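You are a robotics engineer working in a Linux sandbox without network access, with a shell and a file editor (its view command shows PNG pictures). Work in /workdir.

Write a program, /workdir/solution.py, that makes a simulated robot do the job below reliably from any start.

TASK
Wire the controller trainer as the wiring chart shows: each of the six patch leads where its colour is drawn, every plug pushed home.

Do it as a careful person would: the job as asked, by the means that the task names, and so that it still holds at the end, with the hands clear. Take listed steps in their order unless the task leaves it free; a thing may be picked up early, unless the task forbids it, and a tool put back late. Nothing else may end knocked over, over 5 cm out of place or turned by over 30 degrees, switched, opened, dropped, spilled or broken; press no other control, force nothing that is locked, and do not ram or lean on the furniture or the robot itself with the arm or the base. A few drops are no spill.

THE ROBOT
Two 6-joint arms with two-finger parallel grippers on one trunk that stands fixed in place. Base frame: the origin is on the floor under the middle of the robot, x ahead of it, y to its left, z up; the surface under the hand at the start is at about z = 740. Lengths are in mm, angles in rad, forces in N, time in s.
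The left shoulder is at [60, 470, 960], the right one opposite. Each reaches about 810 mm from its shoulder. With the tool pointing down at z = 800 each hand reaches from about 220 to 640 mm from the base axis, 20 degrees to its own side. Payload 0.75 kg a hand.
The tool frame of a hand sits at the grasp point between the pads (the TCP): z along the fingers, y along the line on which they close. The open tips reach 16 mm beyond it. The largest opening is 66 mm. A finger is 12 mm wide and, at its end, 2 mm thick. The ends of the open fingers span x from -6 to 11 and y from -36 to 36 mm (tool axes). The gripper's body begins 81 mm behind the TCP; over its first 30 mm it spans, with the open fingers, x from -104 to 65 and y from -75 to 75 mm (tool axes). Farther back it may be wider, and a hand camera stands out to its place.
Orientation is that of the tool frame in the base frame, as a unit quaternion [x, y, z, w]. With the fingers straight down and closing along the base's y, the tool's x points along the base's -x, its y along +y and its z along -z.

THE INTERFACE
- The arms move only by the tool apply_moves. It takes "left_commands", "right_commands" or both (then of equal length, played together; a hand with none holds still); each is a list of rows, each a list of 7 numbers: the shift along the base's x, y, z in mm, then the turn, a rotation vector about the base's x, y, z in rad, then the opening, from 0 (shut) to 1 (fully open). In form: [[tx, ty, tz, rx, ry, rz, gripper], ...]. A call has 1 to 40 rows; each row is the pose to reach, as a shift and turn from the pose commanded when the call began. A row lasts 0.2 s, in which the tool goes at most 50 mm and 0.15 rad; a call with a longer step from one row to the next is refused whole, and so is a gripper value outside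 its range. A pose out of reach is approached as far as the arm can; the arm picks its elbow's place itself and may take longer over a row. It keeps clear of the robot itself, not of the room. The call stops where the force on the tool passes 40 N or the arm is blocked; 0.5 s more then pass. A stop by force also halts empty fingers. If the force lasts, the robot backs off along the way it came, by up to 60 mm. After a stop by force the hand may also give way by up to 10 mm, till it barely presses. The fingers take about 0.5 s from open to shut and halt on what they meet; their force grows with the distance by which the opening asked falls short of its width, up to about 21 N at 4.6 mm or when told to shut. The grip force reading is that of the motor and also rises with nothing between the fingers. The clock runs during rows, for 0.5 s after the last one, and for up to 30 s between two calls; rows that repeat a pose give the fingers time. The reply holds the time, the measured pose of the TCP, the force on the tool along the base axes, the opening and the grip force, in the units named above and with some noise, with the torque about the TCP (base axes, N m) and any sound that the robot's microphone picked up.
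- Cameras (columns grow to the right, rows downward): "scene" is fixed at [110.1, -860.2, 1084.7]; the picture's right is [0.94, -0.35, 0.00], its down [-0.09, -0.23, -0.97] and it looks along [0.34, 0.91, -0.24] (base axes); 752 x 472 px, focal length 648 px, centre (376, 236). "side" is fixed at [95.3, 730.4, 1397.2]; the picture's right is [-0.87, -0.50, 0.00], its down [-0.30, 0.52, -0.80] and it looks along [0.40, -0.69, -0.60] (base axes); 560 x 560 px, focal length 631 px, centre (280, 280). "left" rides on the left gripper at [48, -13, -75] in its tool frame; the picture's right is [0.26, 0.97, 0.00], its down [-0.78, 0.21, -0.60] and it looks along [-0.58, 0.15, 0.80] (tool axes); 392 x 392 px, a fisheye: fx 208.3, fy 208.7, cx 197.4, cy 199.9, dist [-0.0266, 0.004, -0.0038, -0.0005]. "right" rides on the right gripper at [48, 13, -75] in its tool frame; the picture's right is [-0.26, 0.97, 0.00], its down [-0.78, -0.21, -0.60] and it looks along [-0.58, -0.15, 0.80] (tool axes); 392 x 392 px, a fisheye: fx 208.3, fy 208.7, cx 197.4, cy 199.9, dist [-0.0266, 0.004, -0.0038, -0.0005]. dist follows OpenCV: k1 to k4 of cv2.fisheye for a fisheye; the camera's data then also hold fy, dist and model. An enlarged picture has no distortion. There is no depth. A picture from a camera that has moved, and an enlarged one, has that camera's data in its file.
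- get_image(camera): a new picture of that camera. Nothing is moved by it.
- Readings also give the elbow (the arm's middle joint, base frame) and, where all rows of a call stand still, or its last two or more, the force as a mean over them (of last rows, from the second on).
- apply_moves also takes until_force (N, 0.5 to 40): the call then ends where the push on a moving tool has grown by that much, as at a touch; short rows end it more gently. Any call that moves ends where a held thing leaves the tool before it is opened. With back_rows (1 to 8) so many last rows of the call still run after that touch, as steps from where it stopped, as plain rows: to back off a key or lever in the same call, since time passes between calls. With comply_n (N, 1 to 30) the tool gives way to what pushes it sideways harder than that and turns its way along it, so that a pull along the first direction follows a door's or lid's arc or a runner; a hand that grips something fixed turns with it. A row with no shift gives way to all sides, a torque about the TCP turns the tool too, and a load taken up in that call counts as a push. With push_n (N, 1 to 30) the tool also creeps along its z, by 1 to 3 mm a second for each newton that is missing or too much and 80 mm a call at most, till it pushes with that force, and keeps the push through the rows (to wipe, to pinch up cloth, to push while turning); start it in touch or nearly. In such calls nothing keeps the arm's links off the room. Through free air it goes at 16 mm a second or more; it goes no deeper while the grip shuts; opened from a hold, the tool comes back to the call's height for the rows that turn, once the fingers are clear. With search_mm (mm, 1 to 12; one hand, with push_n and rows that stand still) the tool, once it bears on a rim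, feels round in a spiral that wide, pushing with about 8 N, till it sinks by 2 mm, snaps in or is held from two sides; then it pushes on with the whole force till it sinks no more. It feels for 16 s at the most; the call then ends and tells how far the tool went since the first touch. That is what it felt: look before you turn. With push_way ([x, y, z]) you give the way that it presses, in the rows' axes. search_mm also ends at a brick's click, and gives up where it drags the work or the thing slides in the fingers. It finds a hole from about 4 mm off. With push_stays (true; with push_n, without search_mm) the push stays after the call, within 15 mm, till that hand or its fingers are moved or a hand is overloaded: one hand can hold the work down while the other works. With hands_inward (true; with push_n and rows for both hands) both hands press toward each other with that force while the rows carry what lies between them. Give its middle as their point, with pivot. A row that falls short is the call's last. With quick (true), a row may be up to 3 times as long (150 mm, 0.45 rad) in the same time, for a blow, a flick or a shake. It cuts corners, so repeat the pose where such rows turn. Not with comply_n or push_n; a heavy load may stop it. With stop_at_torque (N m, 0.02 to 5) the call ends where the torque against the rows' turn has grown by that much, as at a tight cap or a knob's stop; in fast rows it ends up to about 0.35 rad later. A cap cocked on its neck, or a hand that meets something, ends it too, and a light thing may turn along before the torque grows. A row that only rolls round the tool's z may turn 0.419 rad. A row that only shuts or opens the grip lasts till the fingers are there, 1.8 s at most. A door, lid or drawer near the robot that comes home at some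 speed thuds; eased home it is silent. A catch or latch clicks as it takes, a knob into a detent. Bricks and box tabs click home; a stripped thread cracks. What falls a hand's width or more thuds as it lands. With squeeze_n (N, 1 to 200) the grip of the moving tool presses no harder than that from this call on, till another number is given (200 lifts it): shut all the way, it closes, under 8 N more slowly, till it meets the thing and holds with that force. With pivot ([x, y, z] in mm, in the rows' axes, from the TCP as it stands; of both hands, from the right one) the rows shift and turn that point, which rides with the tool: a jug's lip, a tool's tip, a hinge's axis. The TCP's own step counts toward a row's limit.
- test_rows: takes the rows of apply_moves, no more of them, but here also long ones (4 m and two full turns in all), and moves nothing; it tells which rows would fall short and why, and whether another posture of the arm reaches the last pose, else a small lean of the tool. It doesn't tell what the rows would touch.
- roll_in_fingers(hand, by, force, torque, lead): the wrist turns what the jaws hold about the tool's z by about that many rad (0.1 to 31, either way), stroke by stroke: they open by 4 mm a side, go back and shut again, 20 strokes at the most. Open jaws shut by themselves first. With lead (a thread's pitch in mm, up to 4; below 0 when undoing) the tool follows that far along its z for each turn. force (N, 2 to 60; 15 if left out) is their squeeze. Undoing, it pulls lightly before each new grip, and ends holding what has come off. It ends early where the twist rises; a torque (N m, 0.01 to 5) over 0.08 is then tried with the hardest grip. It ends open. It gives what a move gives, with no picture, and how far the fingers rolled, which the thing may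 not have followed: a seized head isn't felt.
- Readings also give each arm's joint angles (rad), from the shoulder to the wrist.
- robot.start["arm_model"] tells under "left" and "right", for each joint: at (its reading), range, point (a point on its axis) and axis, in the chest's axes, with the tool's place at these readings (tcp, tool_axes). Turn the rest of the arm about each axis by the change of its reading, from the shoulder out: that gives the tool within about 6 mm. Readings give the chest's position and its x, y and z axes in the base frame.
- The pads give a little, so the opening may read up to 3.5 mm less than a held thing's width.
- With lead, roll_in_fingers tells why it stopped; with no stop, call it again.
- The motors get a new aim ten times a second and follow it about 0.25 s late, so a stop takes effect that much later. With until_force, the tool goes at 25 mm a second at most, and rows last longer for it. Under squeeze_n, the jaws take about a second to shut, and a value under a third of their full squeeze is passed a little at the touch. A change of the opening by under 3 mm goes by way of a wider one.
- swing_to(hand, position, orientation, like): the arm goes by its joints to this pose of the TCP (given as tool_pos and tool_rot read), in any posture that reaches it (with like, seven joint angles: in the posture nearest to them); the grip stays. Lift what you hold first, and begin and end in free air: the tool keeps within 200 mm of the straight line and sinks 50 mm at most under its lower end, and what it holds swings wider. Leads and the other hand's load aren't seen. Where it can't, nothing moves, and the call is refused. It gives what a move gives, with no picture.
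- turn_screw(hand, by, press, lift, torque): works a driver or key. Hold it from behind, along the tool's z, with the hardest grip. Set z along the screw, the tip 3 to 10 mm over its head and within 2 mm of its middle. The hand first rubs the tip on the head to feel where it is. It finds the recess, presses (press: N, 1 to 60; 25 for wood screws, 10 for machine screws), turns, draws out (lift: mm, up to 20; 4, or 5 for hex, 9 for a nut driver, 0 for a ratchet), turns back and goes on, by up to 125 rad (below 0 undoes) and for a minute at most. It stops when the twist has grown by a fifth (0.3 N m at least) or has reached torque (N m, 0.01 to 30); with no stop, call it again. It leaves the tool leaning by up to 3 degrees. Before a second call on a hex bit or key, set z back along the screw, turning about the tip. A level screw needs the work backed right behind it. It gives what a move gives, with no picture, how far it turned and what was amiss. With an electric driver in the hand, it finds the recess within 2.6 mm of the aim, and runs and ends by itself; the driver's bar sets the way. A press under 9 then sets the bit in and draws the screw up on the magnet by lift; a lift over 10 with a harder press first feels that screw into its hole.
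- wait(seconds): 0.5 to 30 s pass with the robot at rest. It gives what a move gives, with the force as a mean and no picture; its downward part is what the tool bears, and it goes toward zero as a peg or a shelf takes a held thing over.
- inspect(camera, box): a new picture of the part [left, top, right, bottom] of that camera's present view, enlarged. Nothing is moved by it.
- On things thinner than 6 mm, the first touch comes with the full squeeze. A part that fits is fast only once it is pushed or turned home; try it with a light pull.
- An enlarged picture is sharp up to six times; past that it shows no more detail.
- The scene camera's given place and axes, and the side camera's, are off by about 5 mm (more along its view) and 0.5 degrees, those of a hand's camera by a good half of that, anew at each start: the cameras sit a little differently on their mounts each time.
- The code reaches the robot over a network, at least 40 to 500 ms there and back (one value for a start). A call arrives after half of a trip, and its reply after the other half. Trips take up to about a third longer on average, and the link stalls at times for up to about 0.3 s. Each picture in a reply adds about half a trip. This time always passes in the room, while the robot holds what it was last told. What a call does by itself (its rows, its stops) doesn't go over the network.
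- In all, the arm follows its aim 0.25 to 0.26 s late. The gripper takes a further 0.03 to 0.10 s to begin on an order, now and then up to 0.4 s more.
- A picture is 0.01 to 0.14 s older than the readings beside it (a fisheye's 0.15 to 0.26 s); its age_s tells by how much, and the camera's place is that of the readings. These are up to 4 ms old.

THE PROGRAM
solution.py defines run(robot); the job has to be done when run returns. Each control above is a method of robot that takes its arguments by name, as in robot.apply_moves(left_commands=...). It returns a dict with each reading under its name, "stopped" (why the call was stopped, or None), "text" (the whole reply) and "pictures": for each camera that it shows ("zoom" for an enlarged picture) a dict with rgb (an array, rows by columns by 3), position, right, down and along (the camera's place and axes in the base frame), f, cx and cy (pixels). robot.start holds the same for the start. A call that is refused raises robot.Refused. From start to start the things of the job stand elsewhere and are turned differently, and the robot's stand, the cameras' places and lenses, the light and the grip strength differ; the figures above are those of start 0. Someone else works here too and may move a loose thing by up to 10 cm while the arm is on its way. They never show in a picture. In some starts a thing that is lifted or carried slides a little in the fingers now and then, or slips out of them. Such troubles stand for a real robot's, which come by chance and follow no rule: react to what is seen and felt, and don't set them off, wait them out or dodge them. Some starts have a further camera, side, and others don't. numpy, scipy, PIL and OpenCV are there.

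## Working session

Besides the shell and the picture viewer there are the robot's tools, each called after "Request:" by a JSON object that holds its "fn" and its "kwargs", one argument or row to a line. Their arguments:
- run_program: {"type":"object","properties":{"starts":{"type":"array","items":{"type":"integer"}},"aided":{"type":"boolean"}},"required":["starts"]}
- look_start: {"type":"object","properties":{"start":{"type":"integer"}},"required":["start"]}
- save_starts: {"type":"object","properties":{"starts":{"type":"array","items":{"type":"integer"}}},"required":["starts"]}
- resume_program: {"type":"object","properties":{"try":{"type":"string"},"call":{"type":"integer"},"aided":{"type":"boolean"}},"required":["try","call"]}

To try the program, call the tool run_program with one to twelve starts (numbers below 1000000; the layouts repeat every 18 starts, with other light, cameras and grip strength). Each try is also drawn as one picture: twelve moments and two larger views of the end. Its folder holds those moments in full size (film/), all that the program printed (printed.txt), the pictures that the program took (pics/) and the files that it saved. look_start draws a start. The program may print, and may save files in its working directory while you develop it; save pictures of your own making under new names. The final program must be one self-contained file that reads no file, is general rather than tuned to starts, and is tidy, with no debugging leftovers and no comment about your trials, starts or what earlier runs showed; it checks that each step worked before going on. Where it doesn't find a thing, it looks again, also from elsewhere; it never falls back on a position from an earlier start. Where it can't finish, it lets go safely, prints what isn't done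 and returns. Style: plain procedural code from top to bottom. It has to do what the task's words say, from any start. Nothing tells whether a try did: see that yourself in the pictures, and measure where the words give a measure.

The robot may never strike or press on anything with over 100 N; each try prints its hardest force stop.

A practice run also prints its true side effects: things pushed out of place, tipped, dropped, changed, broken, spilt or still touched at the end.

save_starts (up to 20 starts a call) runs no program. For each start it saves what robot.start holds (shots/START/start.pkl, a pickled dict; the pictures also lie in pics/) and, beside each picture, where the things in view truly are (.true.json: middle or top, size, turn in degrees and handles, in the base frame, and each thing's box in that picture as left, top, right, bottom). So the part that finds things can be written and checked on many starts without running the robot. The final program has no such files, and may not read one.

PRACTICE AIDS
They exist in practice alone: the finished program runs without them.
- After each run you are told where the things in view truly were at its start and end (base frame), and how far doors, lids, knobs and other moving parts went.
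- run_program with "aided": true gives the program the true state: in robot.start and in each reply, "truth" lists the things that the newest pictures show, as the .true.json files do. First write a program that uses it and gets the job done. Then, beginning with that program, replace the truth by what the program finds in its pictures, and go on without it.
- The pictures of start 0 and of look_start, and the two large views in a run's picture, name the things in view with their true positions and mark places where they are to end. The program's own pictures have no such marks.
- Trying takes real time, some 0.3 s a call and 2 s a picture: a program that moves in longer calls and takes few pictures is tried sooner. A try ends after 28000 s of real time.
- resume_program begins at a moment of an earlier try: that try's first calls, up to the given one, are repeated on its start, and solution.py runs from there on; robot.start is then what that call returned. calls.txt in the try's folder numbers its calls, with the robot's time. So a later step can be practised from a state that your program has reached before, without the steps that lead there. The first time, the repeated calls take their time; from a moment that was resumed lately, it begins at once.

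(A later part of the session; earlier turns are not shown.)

```bash
cd /workdir/dev; cat p1.py
```

```text
"""Wires the controller trainer with six patch leads, as its wiring chart shows."""
import functools
import itertools
from typing import NamedTuple

import cv2
import numpy as np
from scipy.optimize import least_squares, linear_sum_assignment
from scipy.spatial import KDTree
from scipy.spatial.transform import Rotation

UP = np.array([0.0, 0.0, 1.0])
FLAT = np.array([1.0, 1.0, 0.0])
SIDE = {"left": 1, "right": -1}
OTHER = {"left": "right", "right": "left"}
OPENING = 66.0

JOINT_LOW = np.array([-1.9, -1.7, 0.45, -2.95, 0.2, -2.95])
JOINT_HIGH = np.array([1.9, 1.17, 3.0, 2.95, 2.13, 2.95])
FRICTION = np.array([0.002, 0.015, 0.005, 0.002, 0.002, 0.002])  # lag of each joint behind its aim
UPPER_ARM, ELBOW_BEND, FOREARM, HAND_LENGTH = 305.85, 0.196, 300.0, 199.7
FINGER = ((-3, 9, 2.5, 16), (-9, 14, 7, -2), (-14, 18, 12, -18), (-19, 23, 17, -35), (-28, 31, 21, -58),
          (-22, 22, 21, -75))  # sections: least x, greatest x, thickness, z

TABLE_Z, TRAINER_HEIGHT = 740.0, 50.0
TRAINER_MIDDLE, TRAINER_HALF = np.array([6.5, 0, -25]), np.array([94.5, 134, 25])
RING = 9.0
# Sockets in the panel's frame: the far row from left to right, then the near row.
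SOCKETS = np.array([[x, (2.5 - column) * 42, 0] for x in (46.0, -46.0) for column in range(6)])
CHART_SCALE, CHART_LEAN = 1.03, np.radians(60)
CHART_MIDDLE, CHART_HALF = np.array([-14, 0, -10]), np.array([158, 218, 14])  # the sheet, from its drawing

PLUG = np.array([(0, 0.7), (2, 1.6), (13.99, 1.6), (14, 5.2), (15, 6.05), (44, 6.05), (47, 3.8), (57, 2.6)])  # radius by length
WOOD = (0.14, -0.24, 2.4)  # tints of the table
# The leads against the wood: red less green, blue less green, least and greatest lightness.
COLOURS = {"red": (0.75, 0.13, -0.6, 0.3), "blue": (-0.52, 0.72, -0.6, 0.3), "yellow": (0.05, -0.82, -0.5, 0.4),
           "black": (-0.11, 0.15, -2, -0.3), "white": (-0.12, 0.15, 0.08, 2), "green": (-0.78, -0.23, -0.6, 0.3)}
PAD, GRIP_AT = np.array([0.4, 0, 11]), 35  # where the pads grip: in the tool frame, and from the plug's tip
READY_ANGLE = np.radians(51)  # between the fingers and the pin
READY_ANGLES = READY_ANGLE + np.radians([-15, -10, -5, 0, 5, 11])
GRASP_GAP, RELEASE_GAP = 26.0, 23.0
SLACK = 235  # how far from its seated plug a lead's other end can lie undisturbed
STEP = 1.5  # mm for each pixel of a top view
TIME_LIMIT = 2000

state = {}
#DEBUG
def log(*a, **k):
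    if state.get('logger'): state['logger'](*a, **k)
#END


# ---------------------------------------------------------------- geometry

def length(v):
    return np.sqrt(np.square(v).sum(-1))


def unit(v):
    return np.asarray(v, float) / (length(v)[..., None] + 1e-12)


def turn(vector):
    return cv2.Rodrigues(np.array(vector, float))[0]


def turn_of(matrix):
    return Rotation.from_matrix(matrix).as_rotvec()


def turn_onto(a, b):
    """The least turn that takes direction a to direction b."""
    normal = np.cross(a, b)
    return turn(unit(normal) * np.arctan2(length(normal), a @ b))


def about_z(a):
    c, s = np.cos(a), np.sin(a)
    return np.array([[c, -s, 0], [s, c, 0], [0, 0, 1]])


def about_y(a):
    c, s = np.cos(a), np.sin(a)
    return np.array([[c, 0, s], [0, 1, 0], [-s, 0, c]])


def wrap(a):
    return (a + np.pi) % (2 * np.pi) - np.pi


def heading(v):
    return np.arctan2(v[1], v[0])


def box_distance(points, half):
    outside = np.abs(points) - half
    return length(np.maximum(outside, 0)) + np.minimum(outside.max(-1), 0)


# ---------------------------------------------------------------- the arms

def shoulder(hand):
    return np.array([60.0, 470.0 * SIDE[hand], 960.0])


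def arm_links(hand, q):
    """Elbow, wrist and tool axes at these joint angles."""
    s = -SIDE[hand]
    waist = about_z(s * q[0])
    elbow = shoulder(hand) + UPPER_ARM * (waist @ about_y(q[1] + ELBOW_BEND))[:, 2]
    forearm = waist @ about_y(q[1] + q[2])
    axes = forearm @ about_z(s * q[3]) @ about_y(q[4]) @ about_z(s * q[5])
    return elbow, elbow + FOREARM * forearm[:, 2], axes


def forward(hand, q):
    _, wrist, axes = arm_links(hand, q)
    return wrist + HAND_LENGTH * axes[:, 2], axes


def inverse(hand, place, axes, like=None):
    """Joint angles for a tool pose, or as near as the arm reaches: with the wrist bent forward, or nearest to like."""
    s = -SIDE[hand]
    w = place - HAND_LENGTH * axes[:, 2] - shoulder(hand)
    d = np.clip(length(w), 60, UPPER_ARM + FOREARM - 0.1)
    lift = np.arccos((UPPER_ARM ** 2 + d * d - FOREARM ** 2) / (2 * UPPER_ARM * d))
    bend = np.arccos((UPPER_ARM ** 2 + FOREARM ** 2 - d * d) / (2 * UPPER_ARM * FOREARM))
    q = [s * heading(w), np.arctan2(np.hypot(w[0], w[1]), w[2]) - lift - ELBOW_BEND, np.pi - bend + ELBOW_BEND]
    m = (about_z(s * q[0]) @ about_y(q[1] + q[2])).T @ axes
    wrist = np.array([s * np.arctan2(m[1, 2], m[0, 2]), np.arccos(np.clip(m[2, 2], -1, 1)),
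                      s * np.arctan2(m[2, 1], -m[2, 0])])
    if like is not None:
        options = [like[3:] + wrap(w - like[3:]) for w in (wrist, wrist * [1, -1, 1] + [np.pi, 0, np.pi])]
        wrist = min(options, key=lambda w: np.abs(w - like[3:]).sum())
    return np.r_[q, wrist]


def joint_room(q):
    """How far these joint angles stay inside the range in which the arm works well."""
    return np.minimum(q - JOINT_LOW, JOINT_HIGH - q).min()


def read_pose(hand):
    reading = state["reading"]
    return np.array(reading[hand + "_tool_pos"]), Rotation.from_quat(reading[hand + "_tool_rot"]).as_matrix()


def read_joints(hand):
    return inverse(hand, *read_pose(hand), np.delete(state["reading"][hand + "_joint angles"], 2))


def joints(hand):
    """The joint angles as they truly are, by the calibration."""
    return read_joints(hand) + state["offsets"][hand][:6]


def pose(hand):
    return forward(hand, joints(hand))


def width(hand):
    return state["reading"][hand + "_gripper_width"]


# ---------------------------------------------------------------- keeping clear

@functools.cache
def hand_points(hand, gap):
    """Points on the outside of the hand, in its tool frame. The first four are the fingertips."""
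    fingers = [(x, side * (gap / 2 + thick), z) for x0, x1, thick, z in FINGER for x in (x0, x1) for side in (1, -1)]
    rail = itertools.product((-23, 20), np.arange(-75, 76, 15), (-77, -110))
    bracket = [(x, y, z) for x, z in ((-103, -93), (-118, -123), (-66, -112), (-40, -105)) for y in (-21, 0, 21)]
    lens = [(x, y - 13 * SIDE[hand], z) for x, z in ((63, -83), (56, -70), (40, -75), (54, -95)) for y in (-13, 0, 13)]
    wrist = itertools.product((-35, 35), (-35, 35), (-140, -200))
    return np.array([*fingers, *rail, *bracket, *lens, *wrist], float)


def free_space(points):
    """Distance of points from the trainer, its seated plugs, the chart and the robot's own stand."""
    middle, axes = state["panel"]
    local = (points - middle) @ axes
    plugs = box_distance(local - SOCKETS[list(state["seated"]), None], [0, 0, 48]) - 6
    shoulders = [length((points - shoulder(hand)) * FLAT) - 100 for hand in SIDE]
    middle, axes, half = state["chart"]
    return np.min([box_distance(local - TRAINER_MIDDLE, TRAINER_HALF), *plugs, box_distance((points - middle) @ axes, half),
                   box_distance(points - [-25, 0, 735], [200, 900, 100]), *shoulders], axis=0)


def table_z():
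    return state["panel"][0][2] - TRAINER_HEIGHT


def arm_points(hand, q, gap):
    """Points on the hand and along the forearm at these joint angles."""
    elbow, wrist, axes = arm_links(hand, q)
    return wrist + (hand_points(hand, gap) + HAND_LENGTH * UP) @ axes.T, np.linspace(wrist, elbow, 8)[:4]


def clearance(hand, q, gap, skip=0):
    """How far the arm stays from everything known, leaving out the first points of the hand."""
    points, forearm = arm_points(hand, q, gap)
    return min(free_space(points[skip:]).min(), points[skip:, 2].min() - table_z(), free_space(forearm).min() - 40)


def among_arches(hand, q, gap):
    """How deep the hand reaches into the room where the cables of seated plugs may arch."""
    middle, axes = state["panel"]
    local = (arm_points(hand, q, gap)[0] - middle) @ axes
    return max([0] + [55 - box_distance(local - SOCKETS[socket], [0, 0, 75]).min() for socket in state["seated"]])


def plan_path(hand, goal, gap, height=0.0):
    """Joint angles that lead up to a clear height, across and down to the goal; None if there are none."""
    start = joints(hand)
    (p0, a0), (p1, a1) = forward(hand, start), forward(hand, goal)
    untilted = [turn_onto(a[:, 2], -UP) @ a for a in (a0, a1)]
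    spin = wrap(heading(untilted[1][:, 0]) - heading(untilted[0][:, 0]))
    room = min(0, joint_room(start), joint_room(goal)) - 0.06
    needed = min(25, clearance(hand, start, gap) - 2, clearance(hand, goal, gap) - 2)
    brush = max(among_arches(hand, start, gap), among_arches(hand, goal, gap)) + 5
    routes = (0, 0), (0, 70), (50, 0), (0, 130), (110, 0)
    for depth, (rise, bow), dip, lap in itertools.product((brush, np.inf), routes, (0, 0.6, 2.5), (0, -np.sign(spin))):
        top = max(height, min(p0[2], p1[2])) + rise
        q0, q1 = p0 + UP * max(0, top - p0[2]), p1 + UP * max(0, top - p1[2])
        angle = spin + 2 * np.pi * lap
        steps = int(max((length(q1 - q0) + bow) / 30, abs(angle) / 0.12, length(a1[:, 2] - a0[:, 2]) / 0.1)) + 2
        poses = [(p, a0) for p in np.linspace(p0, q0, int((q0[2] - p0[2]) / 25) + 2)[1:]]
        for t in np.linspace(0, 1, steps)[1:]:
            way = unit((1 - t) * a0[:, 2] + t * a1[:, 2] - dip * np.sin(np.pi * t) * UP)
            poses.append((q0 + t * (q1 - q0) - [bow * np.sin(np.pi * t), 0, 0],
                          turn_onto(-UP, way) @ about_z(t * angle) @ untilted[0]))
        poses += [(p, a1) for p in np.linspace(q1, p1, int((q1[2] - p1[2]) / 25) + 2)[1:]]
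        path = [start]
        for place, axes in poses:
            q = inverse(hand, place, axes, path[-1])
            if (joint_room(np.r_[q[:2], max(q[2], 1), q[3:]]) < room or clearance(hand, q, gap) < needed
                    or among_arches(hand, q, gap) > depth):
                break
            if q[2] < JOINT_LOW[2] + room:
                reach = UPPER_ARM + FOREARM - 7
                wrist = place - HAND_LENGTH * axes[:, 2] - shoulder(hand)
                q = inverse(hand, place - unit(wrist) * (length(wrist) - reach), axes, path[-1])
            path.append(q)
        else:
            if np.abs(path[-1] - goal).max() < 0.3:
                return np.array(path[1:-1] + [goal])
    return None


# ---------------------------------------------------------------- moving

def send(hand, aims, **options):
    """Plays tool poses, counted from the pose that is read; tells whether all of them ran."""
    base = read_pose(hand)
    for first in range(0, len(aims), 40):
        part = aims[first:first + 40]
        rows = [np.r_[place - base[0], turn_of(axes @ base[1].T), state["gap"][hand] / OPENING].tolist()
                for place, axes in part]
        state["reading"] = state["robot"].apply_moves(**{hand + "_commands": rows}, **options)
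        state["snapped"] |= "snap" in state["reading"].get("heard", "")
        if state["reading"]["stopped"]:
            state["stirred"] |= not options
            return False
        base = part[-1]
    return True


def follow(hand, path, **options):
    """Runs through joint angles. Each joint is led by its friction, and let off at the end."""
    path = np.vstack([joints(hand), path]) - state["offsets"][hand][:6]
    led = path[1:] + FRICTION * np.clip(np.diff(path, axis=0) / 0.0005, -1, 1)
    corners = [path[0], *led, led[-1], led[-1], led[-1], path[-1]]
    aims = []
    for a, b in zip(corners, corners[1:]):
        for steps in itertools.count(1):
            poses = [forward(hand, q) for q in np.linspace(a, b, steps + 1)]
            if all(length(p[0] - n[0]) < 45 and length(turn_of(p[1] @ n[1].T)) < 0.145 for p, n in zip(poses, poses[1:])):
                break
        aims += poses[1:]
    return send(hand, aims, **options)


def glide(hand, place, axes=None, step=15.0, **options):
    """Moves the tool along a straight line."""
    p0, a0 = pose(hand)
    swing = np.zeros(3) if axes is None else turn_of(axes @ a0.T)
    path = [joints(hand)]
    for t in np.linspace(0, 1, int(length(place - p0) / step) + 2)[1:]:
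        path.append(inverse(hand, p0 + t * (place - p0), turn(t * swing) @ a0, path[-1]))
    return follow(hand, path[1:], **options)


def travel(hand, goal, height=0.0):
    """Takes the arm through free air to these joint angles; tells whether it got there."""
    for _ in range(3):
        path = plan_path(hand, goal, state["gap"][hand], height)
        if path is None:
            place, axes = pose(hand)
            if place[2] < table_z() + 200:
                glide(hand, place * FLAT + UP * (table_z() + 210), step=30)
            path = np.linspace(joints(hand), goal, 30)[1:]
            path = [inverse(hand, p + UP * max(0, 25 - clearance(hand, q, OPENING)), a, q)
                    for q in path[:-1] for p, a in [forward(hand, q)]] + [goal]
            state['note'].append('joint path')
        follow(hand, path)
        (place, axes), (wanted, wanted_axes) = pose(hand), forward(hand, goal)
        if length(place - wanted) < 30 and length(turn_of(axes @ wanted_axes.T)) < 0.15:
            return True
    return False


def set_gap(hand, gap):
    state["gap"][hand] = gap
    send(hand, [read_pose(hand)] * 2)


def park(hand):
    """Takes a hand out of the way, high up before its own shoulder."""
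    goal = inverse(hand, shoulder(hand) + [270, -20 * SIDE[hand], 60], about_y(np.pi))
    if length(pose(hand)[0] - forward(hand, goal)[0]) > 40:
        travel(hand, goal, table_z() + 220)


# ---------------------------------------------------------------- pictures

def mount(hand, shift):
    """Place and axes (as columns: right, down, along) of a hand's camera in its tool frame."""
    swing = about_z(np.radians(-15 * SIDE[hand]))
    return swing @ [50.0, 0, -75] + shift, swing @ about_y(-0.6435) @ about_z(np.pi / 2)


def camera_pose(hand, read, offsets):
    place, axes = forward(hand, read + offsets[:6])
    eye, camera = mount(hand, offsets[6:])
    return place + axes @ eye, axes @ camera


def look(hand, points):
    """An enlarged picture from the hand's camera that just takes in these points."""
    place, axes = camera_pose(hand, read_joints(hand), state["offsets"][hand])
    centre, focus, size = state["lens"][hand]
    d = unit((points - place) @ axes)
    pixels = centre + focus * np.minimum(np.arccos(d[:, 2:]), 0.75) * unit(d[:, :2])
    half = np.clip(np.ptp(pixels, axis=0).max() / 2, size / 12, size / 3.6)
    middle = np.clip((pixels.min(0) + pixels.max(0)) / 2, half + size / 9, size - half - size / 9)
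    picture = state["robot"].inspect(camera=hand, box=[int(v) for v in np.r_[middle - half, middle + half]])
    picture = picture["pictures"]["zoom"]
    return dict(hand=hand, read=read_joints(hand), gap=width(hand), place=place, axes=axes, rgb=picture["rgb"],
                f=picture["f"], centre=np.array([picture["cx"], picture["cy"]]))


def around(point, radius):
    """Points on a level circle."""
    angles = np.arange(8) * np.pi / 4
    return point + radius * np.c_[np.cos(angles), np.sin(angles), 0 * angles]


def view_poses(hand, target, distance, slants=(0, 0.25, 0.5, 0.75)):
    """Joint angles from which the hand's camera looks down on a point, the handiest first."""
    eye, camera = mount(hand, 0)
    sight = camera @ unit([0, -0.22, 1])
    away = unit((target - shoulder(hand)) * FLAT)
    now, options = joints(hand), []
    for slant, spin in itertools.product(slants, np.arange(16) * np.pi / 8):
        line = np.sin(slant) * away - np.cos(slant) * UP
        axes = turn(line * spin) @ turn_onto(sight, line)
        q = inverse(hand, target - distance * line - axes @ eye, axes)
        if joint_room(q) > 0.1 and clearance(hand, q, OPENING) > 60:
            options.append((8 * slant + np.abs(q - now) @ [1, 1, 1, 0.5, 0.5, 0.5], q))
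    return [q for _, q in sorted(options, key=lambda option: option[0])]


def project(view, points):
    p = (points - view["place"]) @ view["axes"]
    return view["centre"] + view["f"] * p[..., :2] / np.maximum(p[..., 2:], 1e-3)


def rays(view, pixels):
    flat = (pixels - view["centre"]) / view["f"]
    return unit(np.concatenate([flat, np.ones_like(flat[..., :1])], -1) @ view["axes"].T)


def sample(image, pixels):
    """Image values at a two-dimensional array of pixel places."""
    p = np.clip(pixels - 0.5, -5, 5000).astype(np.float32)
    return cv2.remap(image, p[..., 0], p[..., 1], cv2.INTER_LINEAR)
```

```bash
cd /workdir/dev; cat p2.py p3.py
```

```text
from p1 import *
#CUT


def outline_mask(view, solids):
    """A mask of the picture: 0 where one of these convex solids, given by its corners, lies."""
    mask = np.ones(view["rgb"].shape[:2], np.uint8)
    for corners in solids:
        hull = cv2.convexHull(np.clip(project(view, np.array(corners, float)), -9000, 9000).astype(np.int32))
        cv2.fillConvexPoly(mask, hull, 0)
    return mask


def in_sight(view, margin=0.025):
    """A mask of the picture: 1 where the hand's own fingers do not hide the room."""
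    eye, camera = mount(view["hand"], state["offsets"][view["hand"]][6:])
    solids = [[(x, side * (view["gap"] / 2 + y), z) for x0, x1, thick, z in part for x in (x0, x1) for y in (0, thick)]
              for side in (1, -1) for part in (FINGER[:4], FINGER[3:])]
    solids.append(list(itertools.product((-25, 22), (-60, 60), (-72, -78))))
    mask = outline_mask(dict(view, place=eye, axes=camera), solids)
    return (cv2.distanceTransform(mask, cv2.DIST_L2, 3) > margin * view["f"]).astype(np.float32)


def flatten(view, middle, axes, half, step, shown=1):
    """A plane as seen square on, with a mask of what is in sight. Rows run along its x, columns along its y."""
    x, y = (step * np.arange(-int(h / step), int(h / step) + 1) for h in half)
    pixels = project(view, middle + x[:, None, None] * axes[:, 0] + y[None, :, None] * axes[:, 1])
    shrink = step * view["f"] / length(middle - view["place"])
    image = cv2.GaussianBlur(view["rgb"].astype(np.float32), (0, 0), max(0.3, 0.35 * shrink))
    return sample(image, pixels), (sample(in_sight(view) * shown, pixels) > 0.99).astype(np.float32)


def edges_along(values):
    """For each row of samples: where it changes most, as a fraction of the row, and by how much."""
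    rows = np.arange(len(values))
    k = np.clip(values.argmax(1), 1, values.shape[1] - 2)
    before, peak, after = values[rows, k - 1], values[rows, k], values[rows, k + 1]
    shift = np.clip(0.5 * (before - after) / np.minimum(before - 2 * peak + after, -1e-9), -1, 1)
    return (k + shift + 1) / (values.shape[1] + 1), peak


# ---------------------------------------------------------------- the trainer

def contrast(image, mask):
    """Local light and dark of a flattened picture, whatever the exposure."""
    grey = np.log(image.mean(-1) + 8)
    around = cv2.GaussianBlur(grey * mask, (0, 0), 5) / (cv2.GaussianBlur(mask, (0, 0), 5) + 1e-6)
    return cv2.GaussianBlur(np.tanh(3 * (grey - around)) * mask, (0, 0), 0.8)


def drawn_panel():
    """The trainer's top as it is known before it has been seen: light fields with dark rings."""
    x, y = np.meshgrid(np.arange(-100, 101, 2.0), np.arange(-134, 135, 2.0), indexing="ij")
    image = np.where((np.abs(x) > 31) & (np.abs(x) < 86) & (np.abs(y) < 125), 200, 130)
    image[(np.abs(x) > 58) & (np.abs(x) < 83) & (np.abs(y) < 120)] = 140
    for socket in SOCKETS:
        image[np.hypot(x - socket[0], y - socket[1]) < RING] = 55
    return contrast(image[..., None].astype(np.float32), np.ones(x.shape, np.float32))


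def match_panel(view, middle, axes, reach, swing):
    """Slides and turns the panel's pattern over the picture, near a pose; gives the best pose."""
    pattern = state["pattern"]
    half = np.array(pattern.shape) - 1.0 + reach
    best = (-np.inf, middle, axes)
    for angle in np.arange(-swing, swing + 0.01, 0.04):
        turned = axes @ about_z(angle)
        image, mask = flatten(view, middle, turned, half, 2)
        covered = cv2.matchTemplate(mask, pattern ** 2, cv2.TM_CCORR) + 0.1 * (pattern ** 2).sum()
        scores = cv2.matchTemplate(contrast(image, mask), pattern, cv2.TM_CCORR) / covered ** 0.75
        if scores.max() > best[0]:
            shift = 2 * (np.array(np.unravel_index(scores.argmax(), scores.shape)) - np.array(scores.shape) // 2)
            best = (scores.max(), middle + turned[:, :2] @ shift, turned)
    return best[1:]


def likeness(view, middle, axes):
    """How well the picture agrees with the panel's pattern at this pose, from -1 to 1."""
    image, mask = flatten(view, middle, axes, np.array(state["pattern"].shape) - 1.0, 2)
    seen, pattern = contrast(image, mask), state["pattern"] * mask
    return (seen * pattern).sum() / np.sqrt((seen ** 2).sum() * (pattern ** 2).sum() + 1e-6)


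def fit_rings(view, middle, axes, reaches=(6, 4, 2.5, 2), stiff=0.02):
    """Refines the panel's pose on the rims of its rings; also gives the share of each rim that fits."""
    outward = np.tile([about_z(a)[:, 0] for a in np.arange(32) * np.pi / 16], (12, 1))
    centres = np.repeat(SOCKETS, 32, 0)
    grey = cv2.GaussianBlur(view["rgb"].astype(np.float32).mean(-1), (0, 0), 0.7)
    mask = in_sight(view)
    pivot = SOCKETS[np.argmin(length((middle + SOCKETS @ axes.T - view["place"]) @ view["axes"][:, :2]))]

    def moved(x):
        turned = turn(x[3:] / 100) @ axes
        return middle + axes @ pivot - turned @ pivot + x[:3], turned

    def misfit(x, index, directions, weight):
        m, a = moved(x)
        eye, d = (view["place"] - m) @ a, directions @ a
        return np.r_[weight * (length(eye - d * eye[2] / d[:, 2:] - centres[index]) - RING), stiff * x * np.repeat([0.2, 1], 3)]

    x = np.zeros(6)
    for reach in reaches:
        m, a = moved(x)
        radii = np.r_[RING + np.linspace(-reach, reach, 21), RING - 3, RING + 2.5]
        pixels = project(view, m + (centres[:, None] + radii[:, None] * outward[:, None]) @ a.T)
        values = sample(grey, pixels) + 5
        where, _ = edges_along(values[:, 2:21] - values[:, :19])
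        dark, light = np.minimum(values[:, 21], values[:, :11].min(1)), values[:, [20, 22]].max(1)
        index = np.flatnonzero((sample(mask, pixels).min(1) > 0.99) & (light > 1.5 * dark))
        span = (pixels[:, 20] - pixels[:, 0])[index]
        rim = index, rays(view, pixels[index, 0] + where[index, None] * span), np.minimum(1, length(span) / (3 * reach))
        x = least_squares(misfit, x, args=rim, loss="cauchy", f_scale=reach / 8).x
    return (*moved(x), np.bincount(index[np.abs(misfit(x, *rim)[:-6]) < 0.4] // 32, minlength=12) / 32)


def locate_panel(view, middle, axes, reach, swing):
    """The panel's pose in a picture, with the share of each ring's rim that fits and its likeness."""
    middle, axes, _ = fit_rings(view, *match_panel(view, middle, axes, reach, swing), reaches=(6, 4))
    options = []
    for columns in (0, -1, 1, -2, 2):
        found = fit_rings(view, middle + 42 * columns * axes[:, 1], axes, reaches=(3, 2))
        options.append((*found, likeness(view, *found[:2])))
    return max(options, key=lambda option: option[3] + 0.05 * option[2].sum())


def calibrate(sightings):
    """Finds the joints' offsets, the cameras' places on the hands and the trainer's pose from rings that were seen."""
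    spread = np.tile([0.015, 0.008, 0.008, 0.04, 0.025, 0.025, 3, 3, 3], 2)

    def unpack(x):
        offsets = dict(zip(SIDE, (x[4:] * spread).reshape(2, 9)))
        return offsets, (x[:3] + UP * (TABLE_Z + TRAINER_HEIGHT), about_z(x[3] / 100))

    def misfit(x):
        offsets, (middle, axes) = unpack(x)
        errors = [x[4:], x[2:3] / 4]
        for hand, read, sockets, directions in sightings:
            eye, camera = camera_pose(hand, read, offsets[hand])
            errors.append(np.cross(middle + SOCKETS[sockets] @ axes.T - eye, directions @ camera.T).ravel() / 0.8)
        return np.concatenate(errors)

    middle, axes = state["panel"]
    guess = np.r_[middle[:2], 0, 100 * heading(axes[:, 0]), np.zeros(18)]
    state["offsets"], state["panel"] = unpack(least_squares(misfit, guess, loss="soft_l1", f_scale=2).x)
    state['rms']=np.sqrt(np.mean(misfit(least_squares(misfit, guess, loss="soft_l1", f_scale=2).x)[19:]**2))*.8


def sight_trainer(hand, q, middle, axes, reach, swing, rings):
    """Looks at the trainer from these joint angles; gives the picture and what it shows, if so many rings are in it."""
    if not travel(hand, q, table_z() + 160):
        return None
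    view = look(hand, around(middle, 130 + reach))
    middle, axes, shares, alike = locate_panel(view, middle, axes, reach + 10, swing)
    state['views'].append((view, middle, axes, shares, alike))
    sockets = np.flatnonzero(shares > 0.6)
    return (view, middle, axes, sockets) if alike > 0.7 and len(sockets) >= rings and axes[2, 2] > 0.98 else None


def find_trainer():
    """Finds the trainer, learns its look and calibrates both arms on it; tells whether that worked."""
    state["pattern"] = drawn_panel()
    level = TABLE_Z + TRAINER_HEIGHT
    places = [("right", 440, -20), ("right", 440, -170), ("left", 440, 110), ("left", 420, 270), ("right", 420, -330)]
    while places:
        hand, x, y = places.pop(0)
        park(OTHER[hand])
        target = np.array([x, y, level])
        options = view_poses(hand, target, 370)
        found = options and sight_trainer(hand, options[0], target, np.eye(3), 170, 0.52, 6)
        for q in (view_poses(hand, found[1], 320)[:5] if found else []):
            if len(found[3]) < 12:
                found = sight_trainer(hand, q, found[1], found[2], 60, 0.08, 12) or found
        if found and len(found[3]) == 12:
            break
    else:
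        return False
    state["panel"] = found[1] * FLAT + level * UP, about_z(heading(found[2][:, 0]))
    sightings, flats = [], []
    for hand in (hand, OTHER[hand]):
        park(OTHER[hand])
        visited = [joints(hand)]
        for distance, slant in ((300, 0.25), (250, 0.5), (260, 0), (230, 0.75), (280, 0.25), (240, 0.5), (0, 0)):
            if found:
                view, middle, axes, sockets = found
                directions = unit(middle + SOCKETS[sockets] @ axes.T - view["place"]) @ view["axes"]
                sightings.append((view["hand"], view["read"], sockets, directions))
                calibrate(sightings)
                flats.append(flatten(view, middle, axes, np.array(state["pattern"].shape) - 1.0, 2))
                state["pattern"] = sum(contrast(*flat) for flat in flats) / np.maximum(sum(m for _, m in flats), 1)
            options = distance and view_poses(hand, state["panel"][0], distance, (slant, slant + 0.25))
            found = None
            if options:
                visited.append(max(options, key=lambda q: min(np.abs(q - v).sum() for v in visited)))
                found = sight_trainer(hand, visited[-1], *state["panel"], 45, 0.08, 6)
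        if sum(sighting[0] == hand for sighting in sightings) < 3:
            return False
    state['sightings']=sightings
    return True


def begin(robot):
    level = TABLE_Z + TRAINER_HEIGHT
    state.clear()
    state.update(robot=robot, reading=robot.start, gap={hand: OPENING for hand in SIDE},
                 offsets={hand: np.zeros(9) for hand in SIDE}, seated={}, wood={}, loose={}, tried=[], failed=[],
                 cables=np.zeros((1, 3)), stirred=False, snapped=False, unsure=set(), views=[], note=[],
                 panel=(np.array([450.0, 0, level]), np.eye(3)),
                 chart=(np.array([800.0, 0, 800]), np.eye(3), np.array([160.0, 350, 250])))
    state["lens"] = {hand: ([picture["cx"], picture["cy"]], picture["f"], len(picture["rgb"]))
                     for hand, picture in robot.start.get("pictures", {}).items()}
from p2 import *
#CUT


# ---------------------------------------------------------------- seeing plugs

def tints(rgb):
    """Red against green, blue against green and lightness, as logarithms."""
    log = np.log(rgb + np.float32(10))
    return np.stack([log[..., 0] - log[..., 1], log[..., 2] - log[..., 1], 0.5 * log.mean(-1)], -1)


def box_corners(middle, axes, half):
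    return middle + np.array(list(itertools.product(*zip(-half, half)))) @ axes.T


def top_view(view, middle, radius):
    """The level plane through a point from above: tints against the wood, and masks of what shows of it.

    The first mask takes in the trainer's walls, before which a plug may lean; the second leaves them out.
    """
    panel, axes = state["panel"]
    solids = [box_corners(panel + axes @ (SOCKETS[socket] + 22 * UP), axes, np.array([7, 7, 24]))
              for socket in state["seated"]]
    on_table = middle[2] < panel[2] - 20
    trainer = box_corners(panel + axes @ TRAINER_MIDDLE, axes, TRAINER_HALF + 1) if on_table else solids[:0]
    if on_table:
        solids += [trainer[1::2], box_corners(*state["chart"])]
    image, mask = flatten(view, middle, np.eye(3), (radius, radius), STEP, outline_mask(view, solids))
    plane = flatten(view, middle, np.eye(3), (radius, radius), STEP, outline_mask(view, solids + [trainer]))[1] if on_table else mask
    image = tints(image)
    if on_table and plane.mean() > 0.3:
        state["wood"].setdefault(view["hand"], []).append(np.median(image[plane > 0], axis=0))
    image -= np.median(state["wood"].get(view["hand"], [WOOD]), axis=0)
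    light = np.where(plane > 0, image[..., 2], np.median(image[plane > 0, 2]) if plane.any() else 0)
    image[..., 2] -= cv2.medianBlur(np.clip(128 + 128 * light, 0, 255).astype(np.uint8), 45) / 128 - 1
    return image, mask, plane


def share_of(colour, image):
    """How much each pixel looks like a lead of this colour, from 0 to 1."""
    tint, (least, greatest) = np.float32(COLOURS[colour][:2]), COLOURS[colour][2:]
    chroma, light = image[..., :2], image[..., 2]
    amount = np.clip(chroma @ tint / (tint @ tint), 0, 2)
    stray = length(chroma - amount[..., None] * tint) / (0.12 + 0.15 * length(tint))
    return np.minimum(amount, 1) * np.exp(-stray ** 2) * np.clip(1 + np.minimum(light - least, greatest - light) / 0.12, 0, 1)


def note_cables(view, middle, radius):
    """Brings the list of spots on the table where a lead shows up to date, for the part that is in this picture."""
    middle = middle * FLAT + UP * (table_z() + 3)
    image, _, plane = top_view(view, middle, radius)
    shares = np.array([share_of(colour, image) for colour in COLOURS])
    marked = (shares.max(0) > 0.75) * plane
    cells = np.argwhere(marked * cv2.blur(marked, (3, 3)) > 0.4)
    old = state["cables"]
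    hidden = sample(plane, (old[None, :, 1::-1] - middle[1::-1]) / STEP + len(plane) / 2)[0] < 0.5
    new = np.c_[middle[:2] + STEP * (cells - len(plane) // 2), shares.argmax(0)[tuple(cells.T)]]
    state["cables"] = np.vstack([old[hidden], new])


def plug_pattern(angle):
    """Weights that add up to 1 over a lying plug, and to less over a cable or a broad patch of its colour."""
    x, y = np.meshgrid(*[STEP * np.arange(-28, 29)] * 2, indexing="ij")
    s, across = 30 - x * np.cos(angle) - y * np.sin(angle), np.abs(y * np.cos(angle) - x * np.sin(angle))
    parts = ((0.45, 15, 44, 0, 3), (0.45, 15, 44, 3, 5.3), (0.2, 46, 62, 0, 2), (-0.6, 2, 11.5, 2.5, 8),
             (-0.2, 2, 11.5, 0, 2.5), (-0.8, 12, 44, 8.5, 12), (-0.3, 50, 62, 5, 9))
    masks = [(weight, (s0 <= s) & (s <= s1) & (a0 <= across) & (across < a1)) for weight, s0, s1, a0, a1 in parts]
    return sum(weight * mask / mask.sum() for weight, mask in masks).astype(np.float32) / 1.1


def spot_plugs(view, colour, middle, radius):
    """Likely plugs of a colour that lie level about a point: their score, tip and pin direction, the best first."""
    image, mask, plane = top_view(view, middle, radius)
    share, mask = share_of(colour, image), plane if colour == "black" else mask
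    angles = np.arange(36) * np.pi / 18
    scores = np.array([cv2.filter2D(share * mask, -1, np.maximum(pattern, 0))
                       + cv2.filter2D(np.maximum(share * mask, 0.2 - mask), -1, np.minimum(pattern, 0))
                       for pattern in map(plug_pattern, angles)])
    best, found = scores.max(0), []
    while best.max() > 0.25 and len(found) < 4:
        row, column = np.unravel_index(best.argmax(), best.shape)
        pin = about_z(angles[scores[:, row, column].argmax()])[:, 0]
        place = middle + STEP * np.array([row - len(best) // 2, column - len(best) // 2, 0])
        found.append((best.max(), place + 30 * pin, pin))
        ends = [(int(column + k * pin[1] / STEP), int(row + k * pin[0] / STEP)) for k in (-22, 18)]
        cv2.line(best, *ends, 0, int(18 / STEP))
    return found


def plug_outline(tip, pin, eye, last):
    """Points on a plug's outline as seen from an eye, up to a distance from its tip, and their outward directions."""
    side = unit(np.cross(pin, eye - tip))
    front = np.cross(side, pin)
    s = np.r_[3:12, 16:44, 44.8, 45.5, 46.2, 49:57]
    s = s[s < last, None]
    radius = np.interp(s, *PLUG.T)
    slope = np.interp(s + 0.5, *PLUG.T) - np.interp(s - 0.5, *PLUG.T)
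    arc = np.radians(np.r_[-60:61:8])[:, None]
    points = [tip - s * pin + radius * side, tip - s * pin - radius * side,
              tip - 14 * pin + 5.2 * (np.sin(arc) * side + np.cos(arc) * front), tip + np.c_[[-0.4, 0, 0.4]] * side]
    return np.vstack(points), unit(np.vstack([slope * pin + side, slope * pin - side, np.tile(pin, (len(arc) + 3, 1))]))


def fit_plug(view, tip, pin, last=57, reaches=(4, 2, 1, 0.7), firm=(0.03, 0.05)):
    """Fits a plug's outline to the picture, holding its distance and its pitch as firmly as told.

    Gives the share of the outline that fits, the tip and the pin's direction.
    """
    if "tints" not in view:
        rgb = view["rgb"].astype(np.float32) + 20
        view.update(tints=cv2.GaussianBlur(tints(rgb) * np.float32([1, 1, 2.5]), (0, 0), 0.9), mask=in_sight(view, 0.005))
    eye = view["place"]
    sight = unit(tip - 25 * pin - eye)
    side = unit(np.cross(pin, sight))
    frame = np.array([side, np.cross(sight, side), sight])
    hold = np.array([0.01, 0.01, firm[0], 0.01, firm[1]])

    def moved(x):
        way = unit(pin + (x[3] * side + x[4] * np.cross(side, pin)) / 25)
        return tip - 25 * pin + x[:3] @ frame + 25 * way, way

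    def errors(x, edges, normals):
        return ((project(view, plug_outline(*moved(x), eye, last)[0]) - edges) * normals).sum(1)

    x = np.zeros(5)
    for reach in reaches:
        points, outward = plug_outline(*moved(x), eye, last)
        offsets = np.linspace(-1, 1, int(12 * reach) + 5)
        pixels = project(view, points[:, None] + reach * offsets[:, None] * outward[:, None])
        values = sample(view["tints"], pixels)
        where, strength = edges_along(length(values[:, 2:] - values[:, :-2]) * np.exp(-0.5 * offsets[1:-1] ** 2))
        span = pixels[:, -1] - pixels[:, 0]
        seen = sample(view["mask"], pixels).min(1) > 0.99
        edges = pixels[:, 0] + where[:, None] * span, 2 * reach * span / (length(span)[:, None] ** 2 + 1e-6)
        weight = np.clip(strength / 0.045, 0, 1) * seen
        error = errors(x, *edges)
        slopes = np.transpose([(errors(x + step, *edges) - error) / 0.01 for step in 0.01 * np.eye(5)])
        change = np.zeros(5)
        for scale in reach / np.array([2, 3, 4, 6, 6, 6]):
            trust = slopes.T * weight ** 2 / (1 + ((error + slopes @ change) / scale) ** 2)
            change = -np.linalg.solve(trust @ slopes + np.diag(hold ** 2), trust @ error + hold ** 2 * x)
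        x = x + change
    fits = (np.abs(errors(x, *edges)) < 0.25) & (weight > 0.4)
    sides = fits[:-19].sum() / max(seen[:-19].sum(), 0.5 * len(seen[:-19]))
    return (0.6 * sides + 0.4 * fits[-19:].mean(), *moved(x))
```

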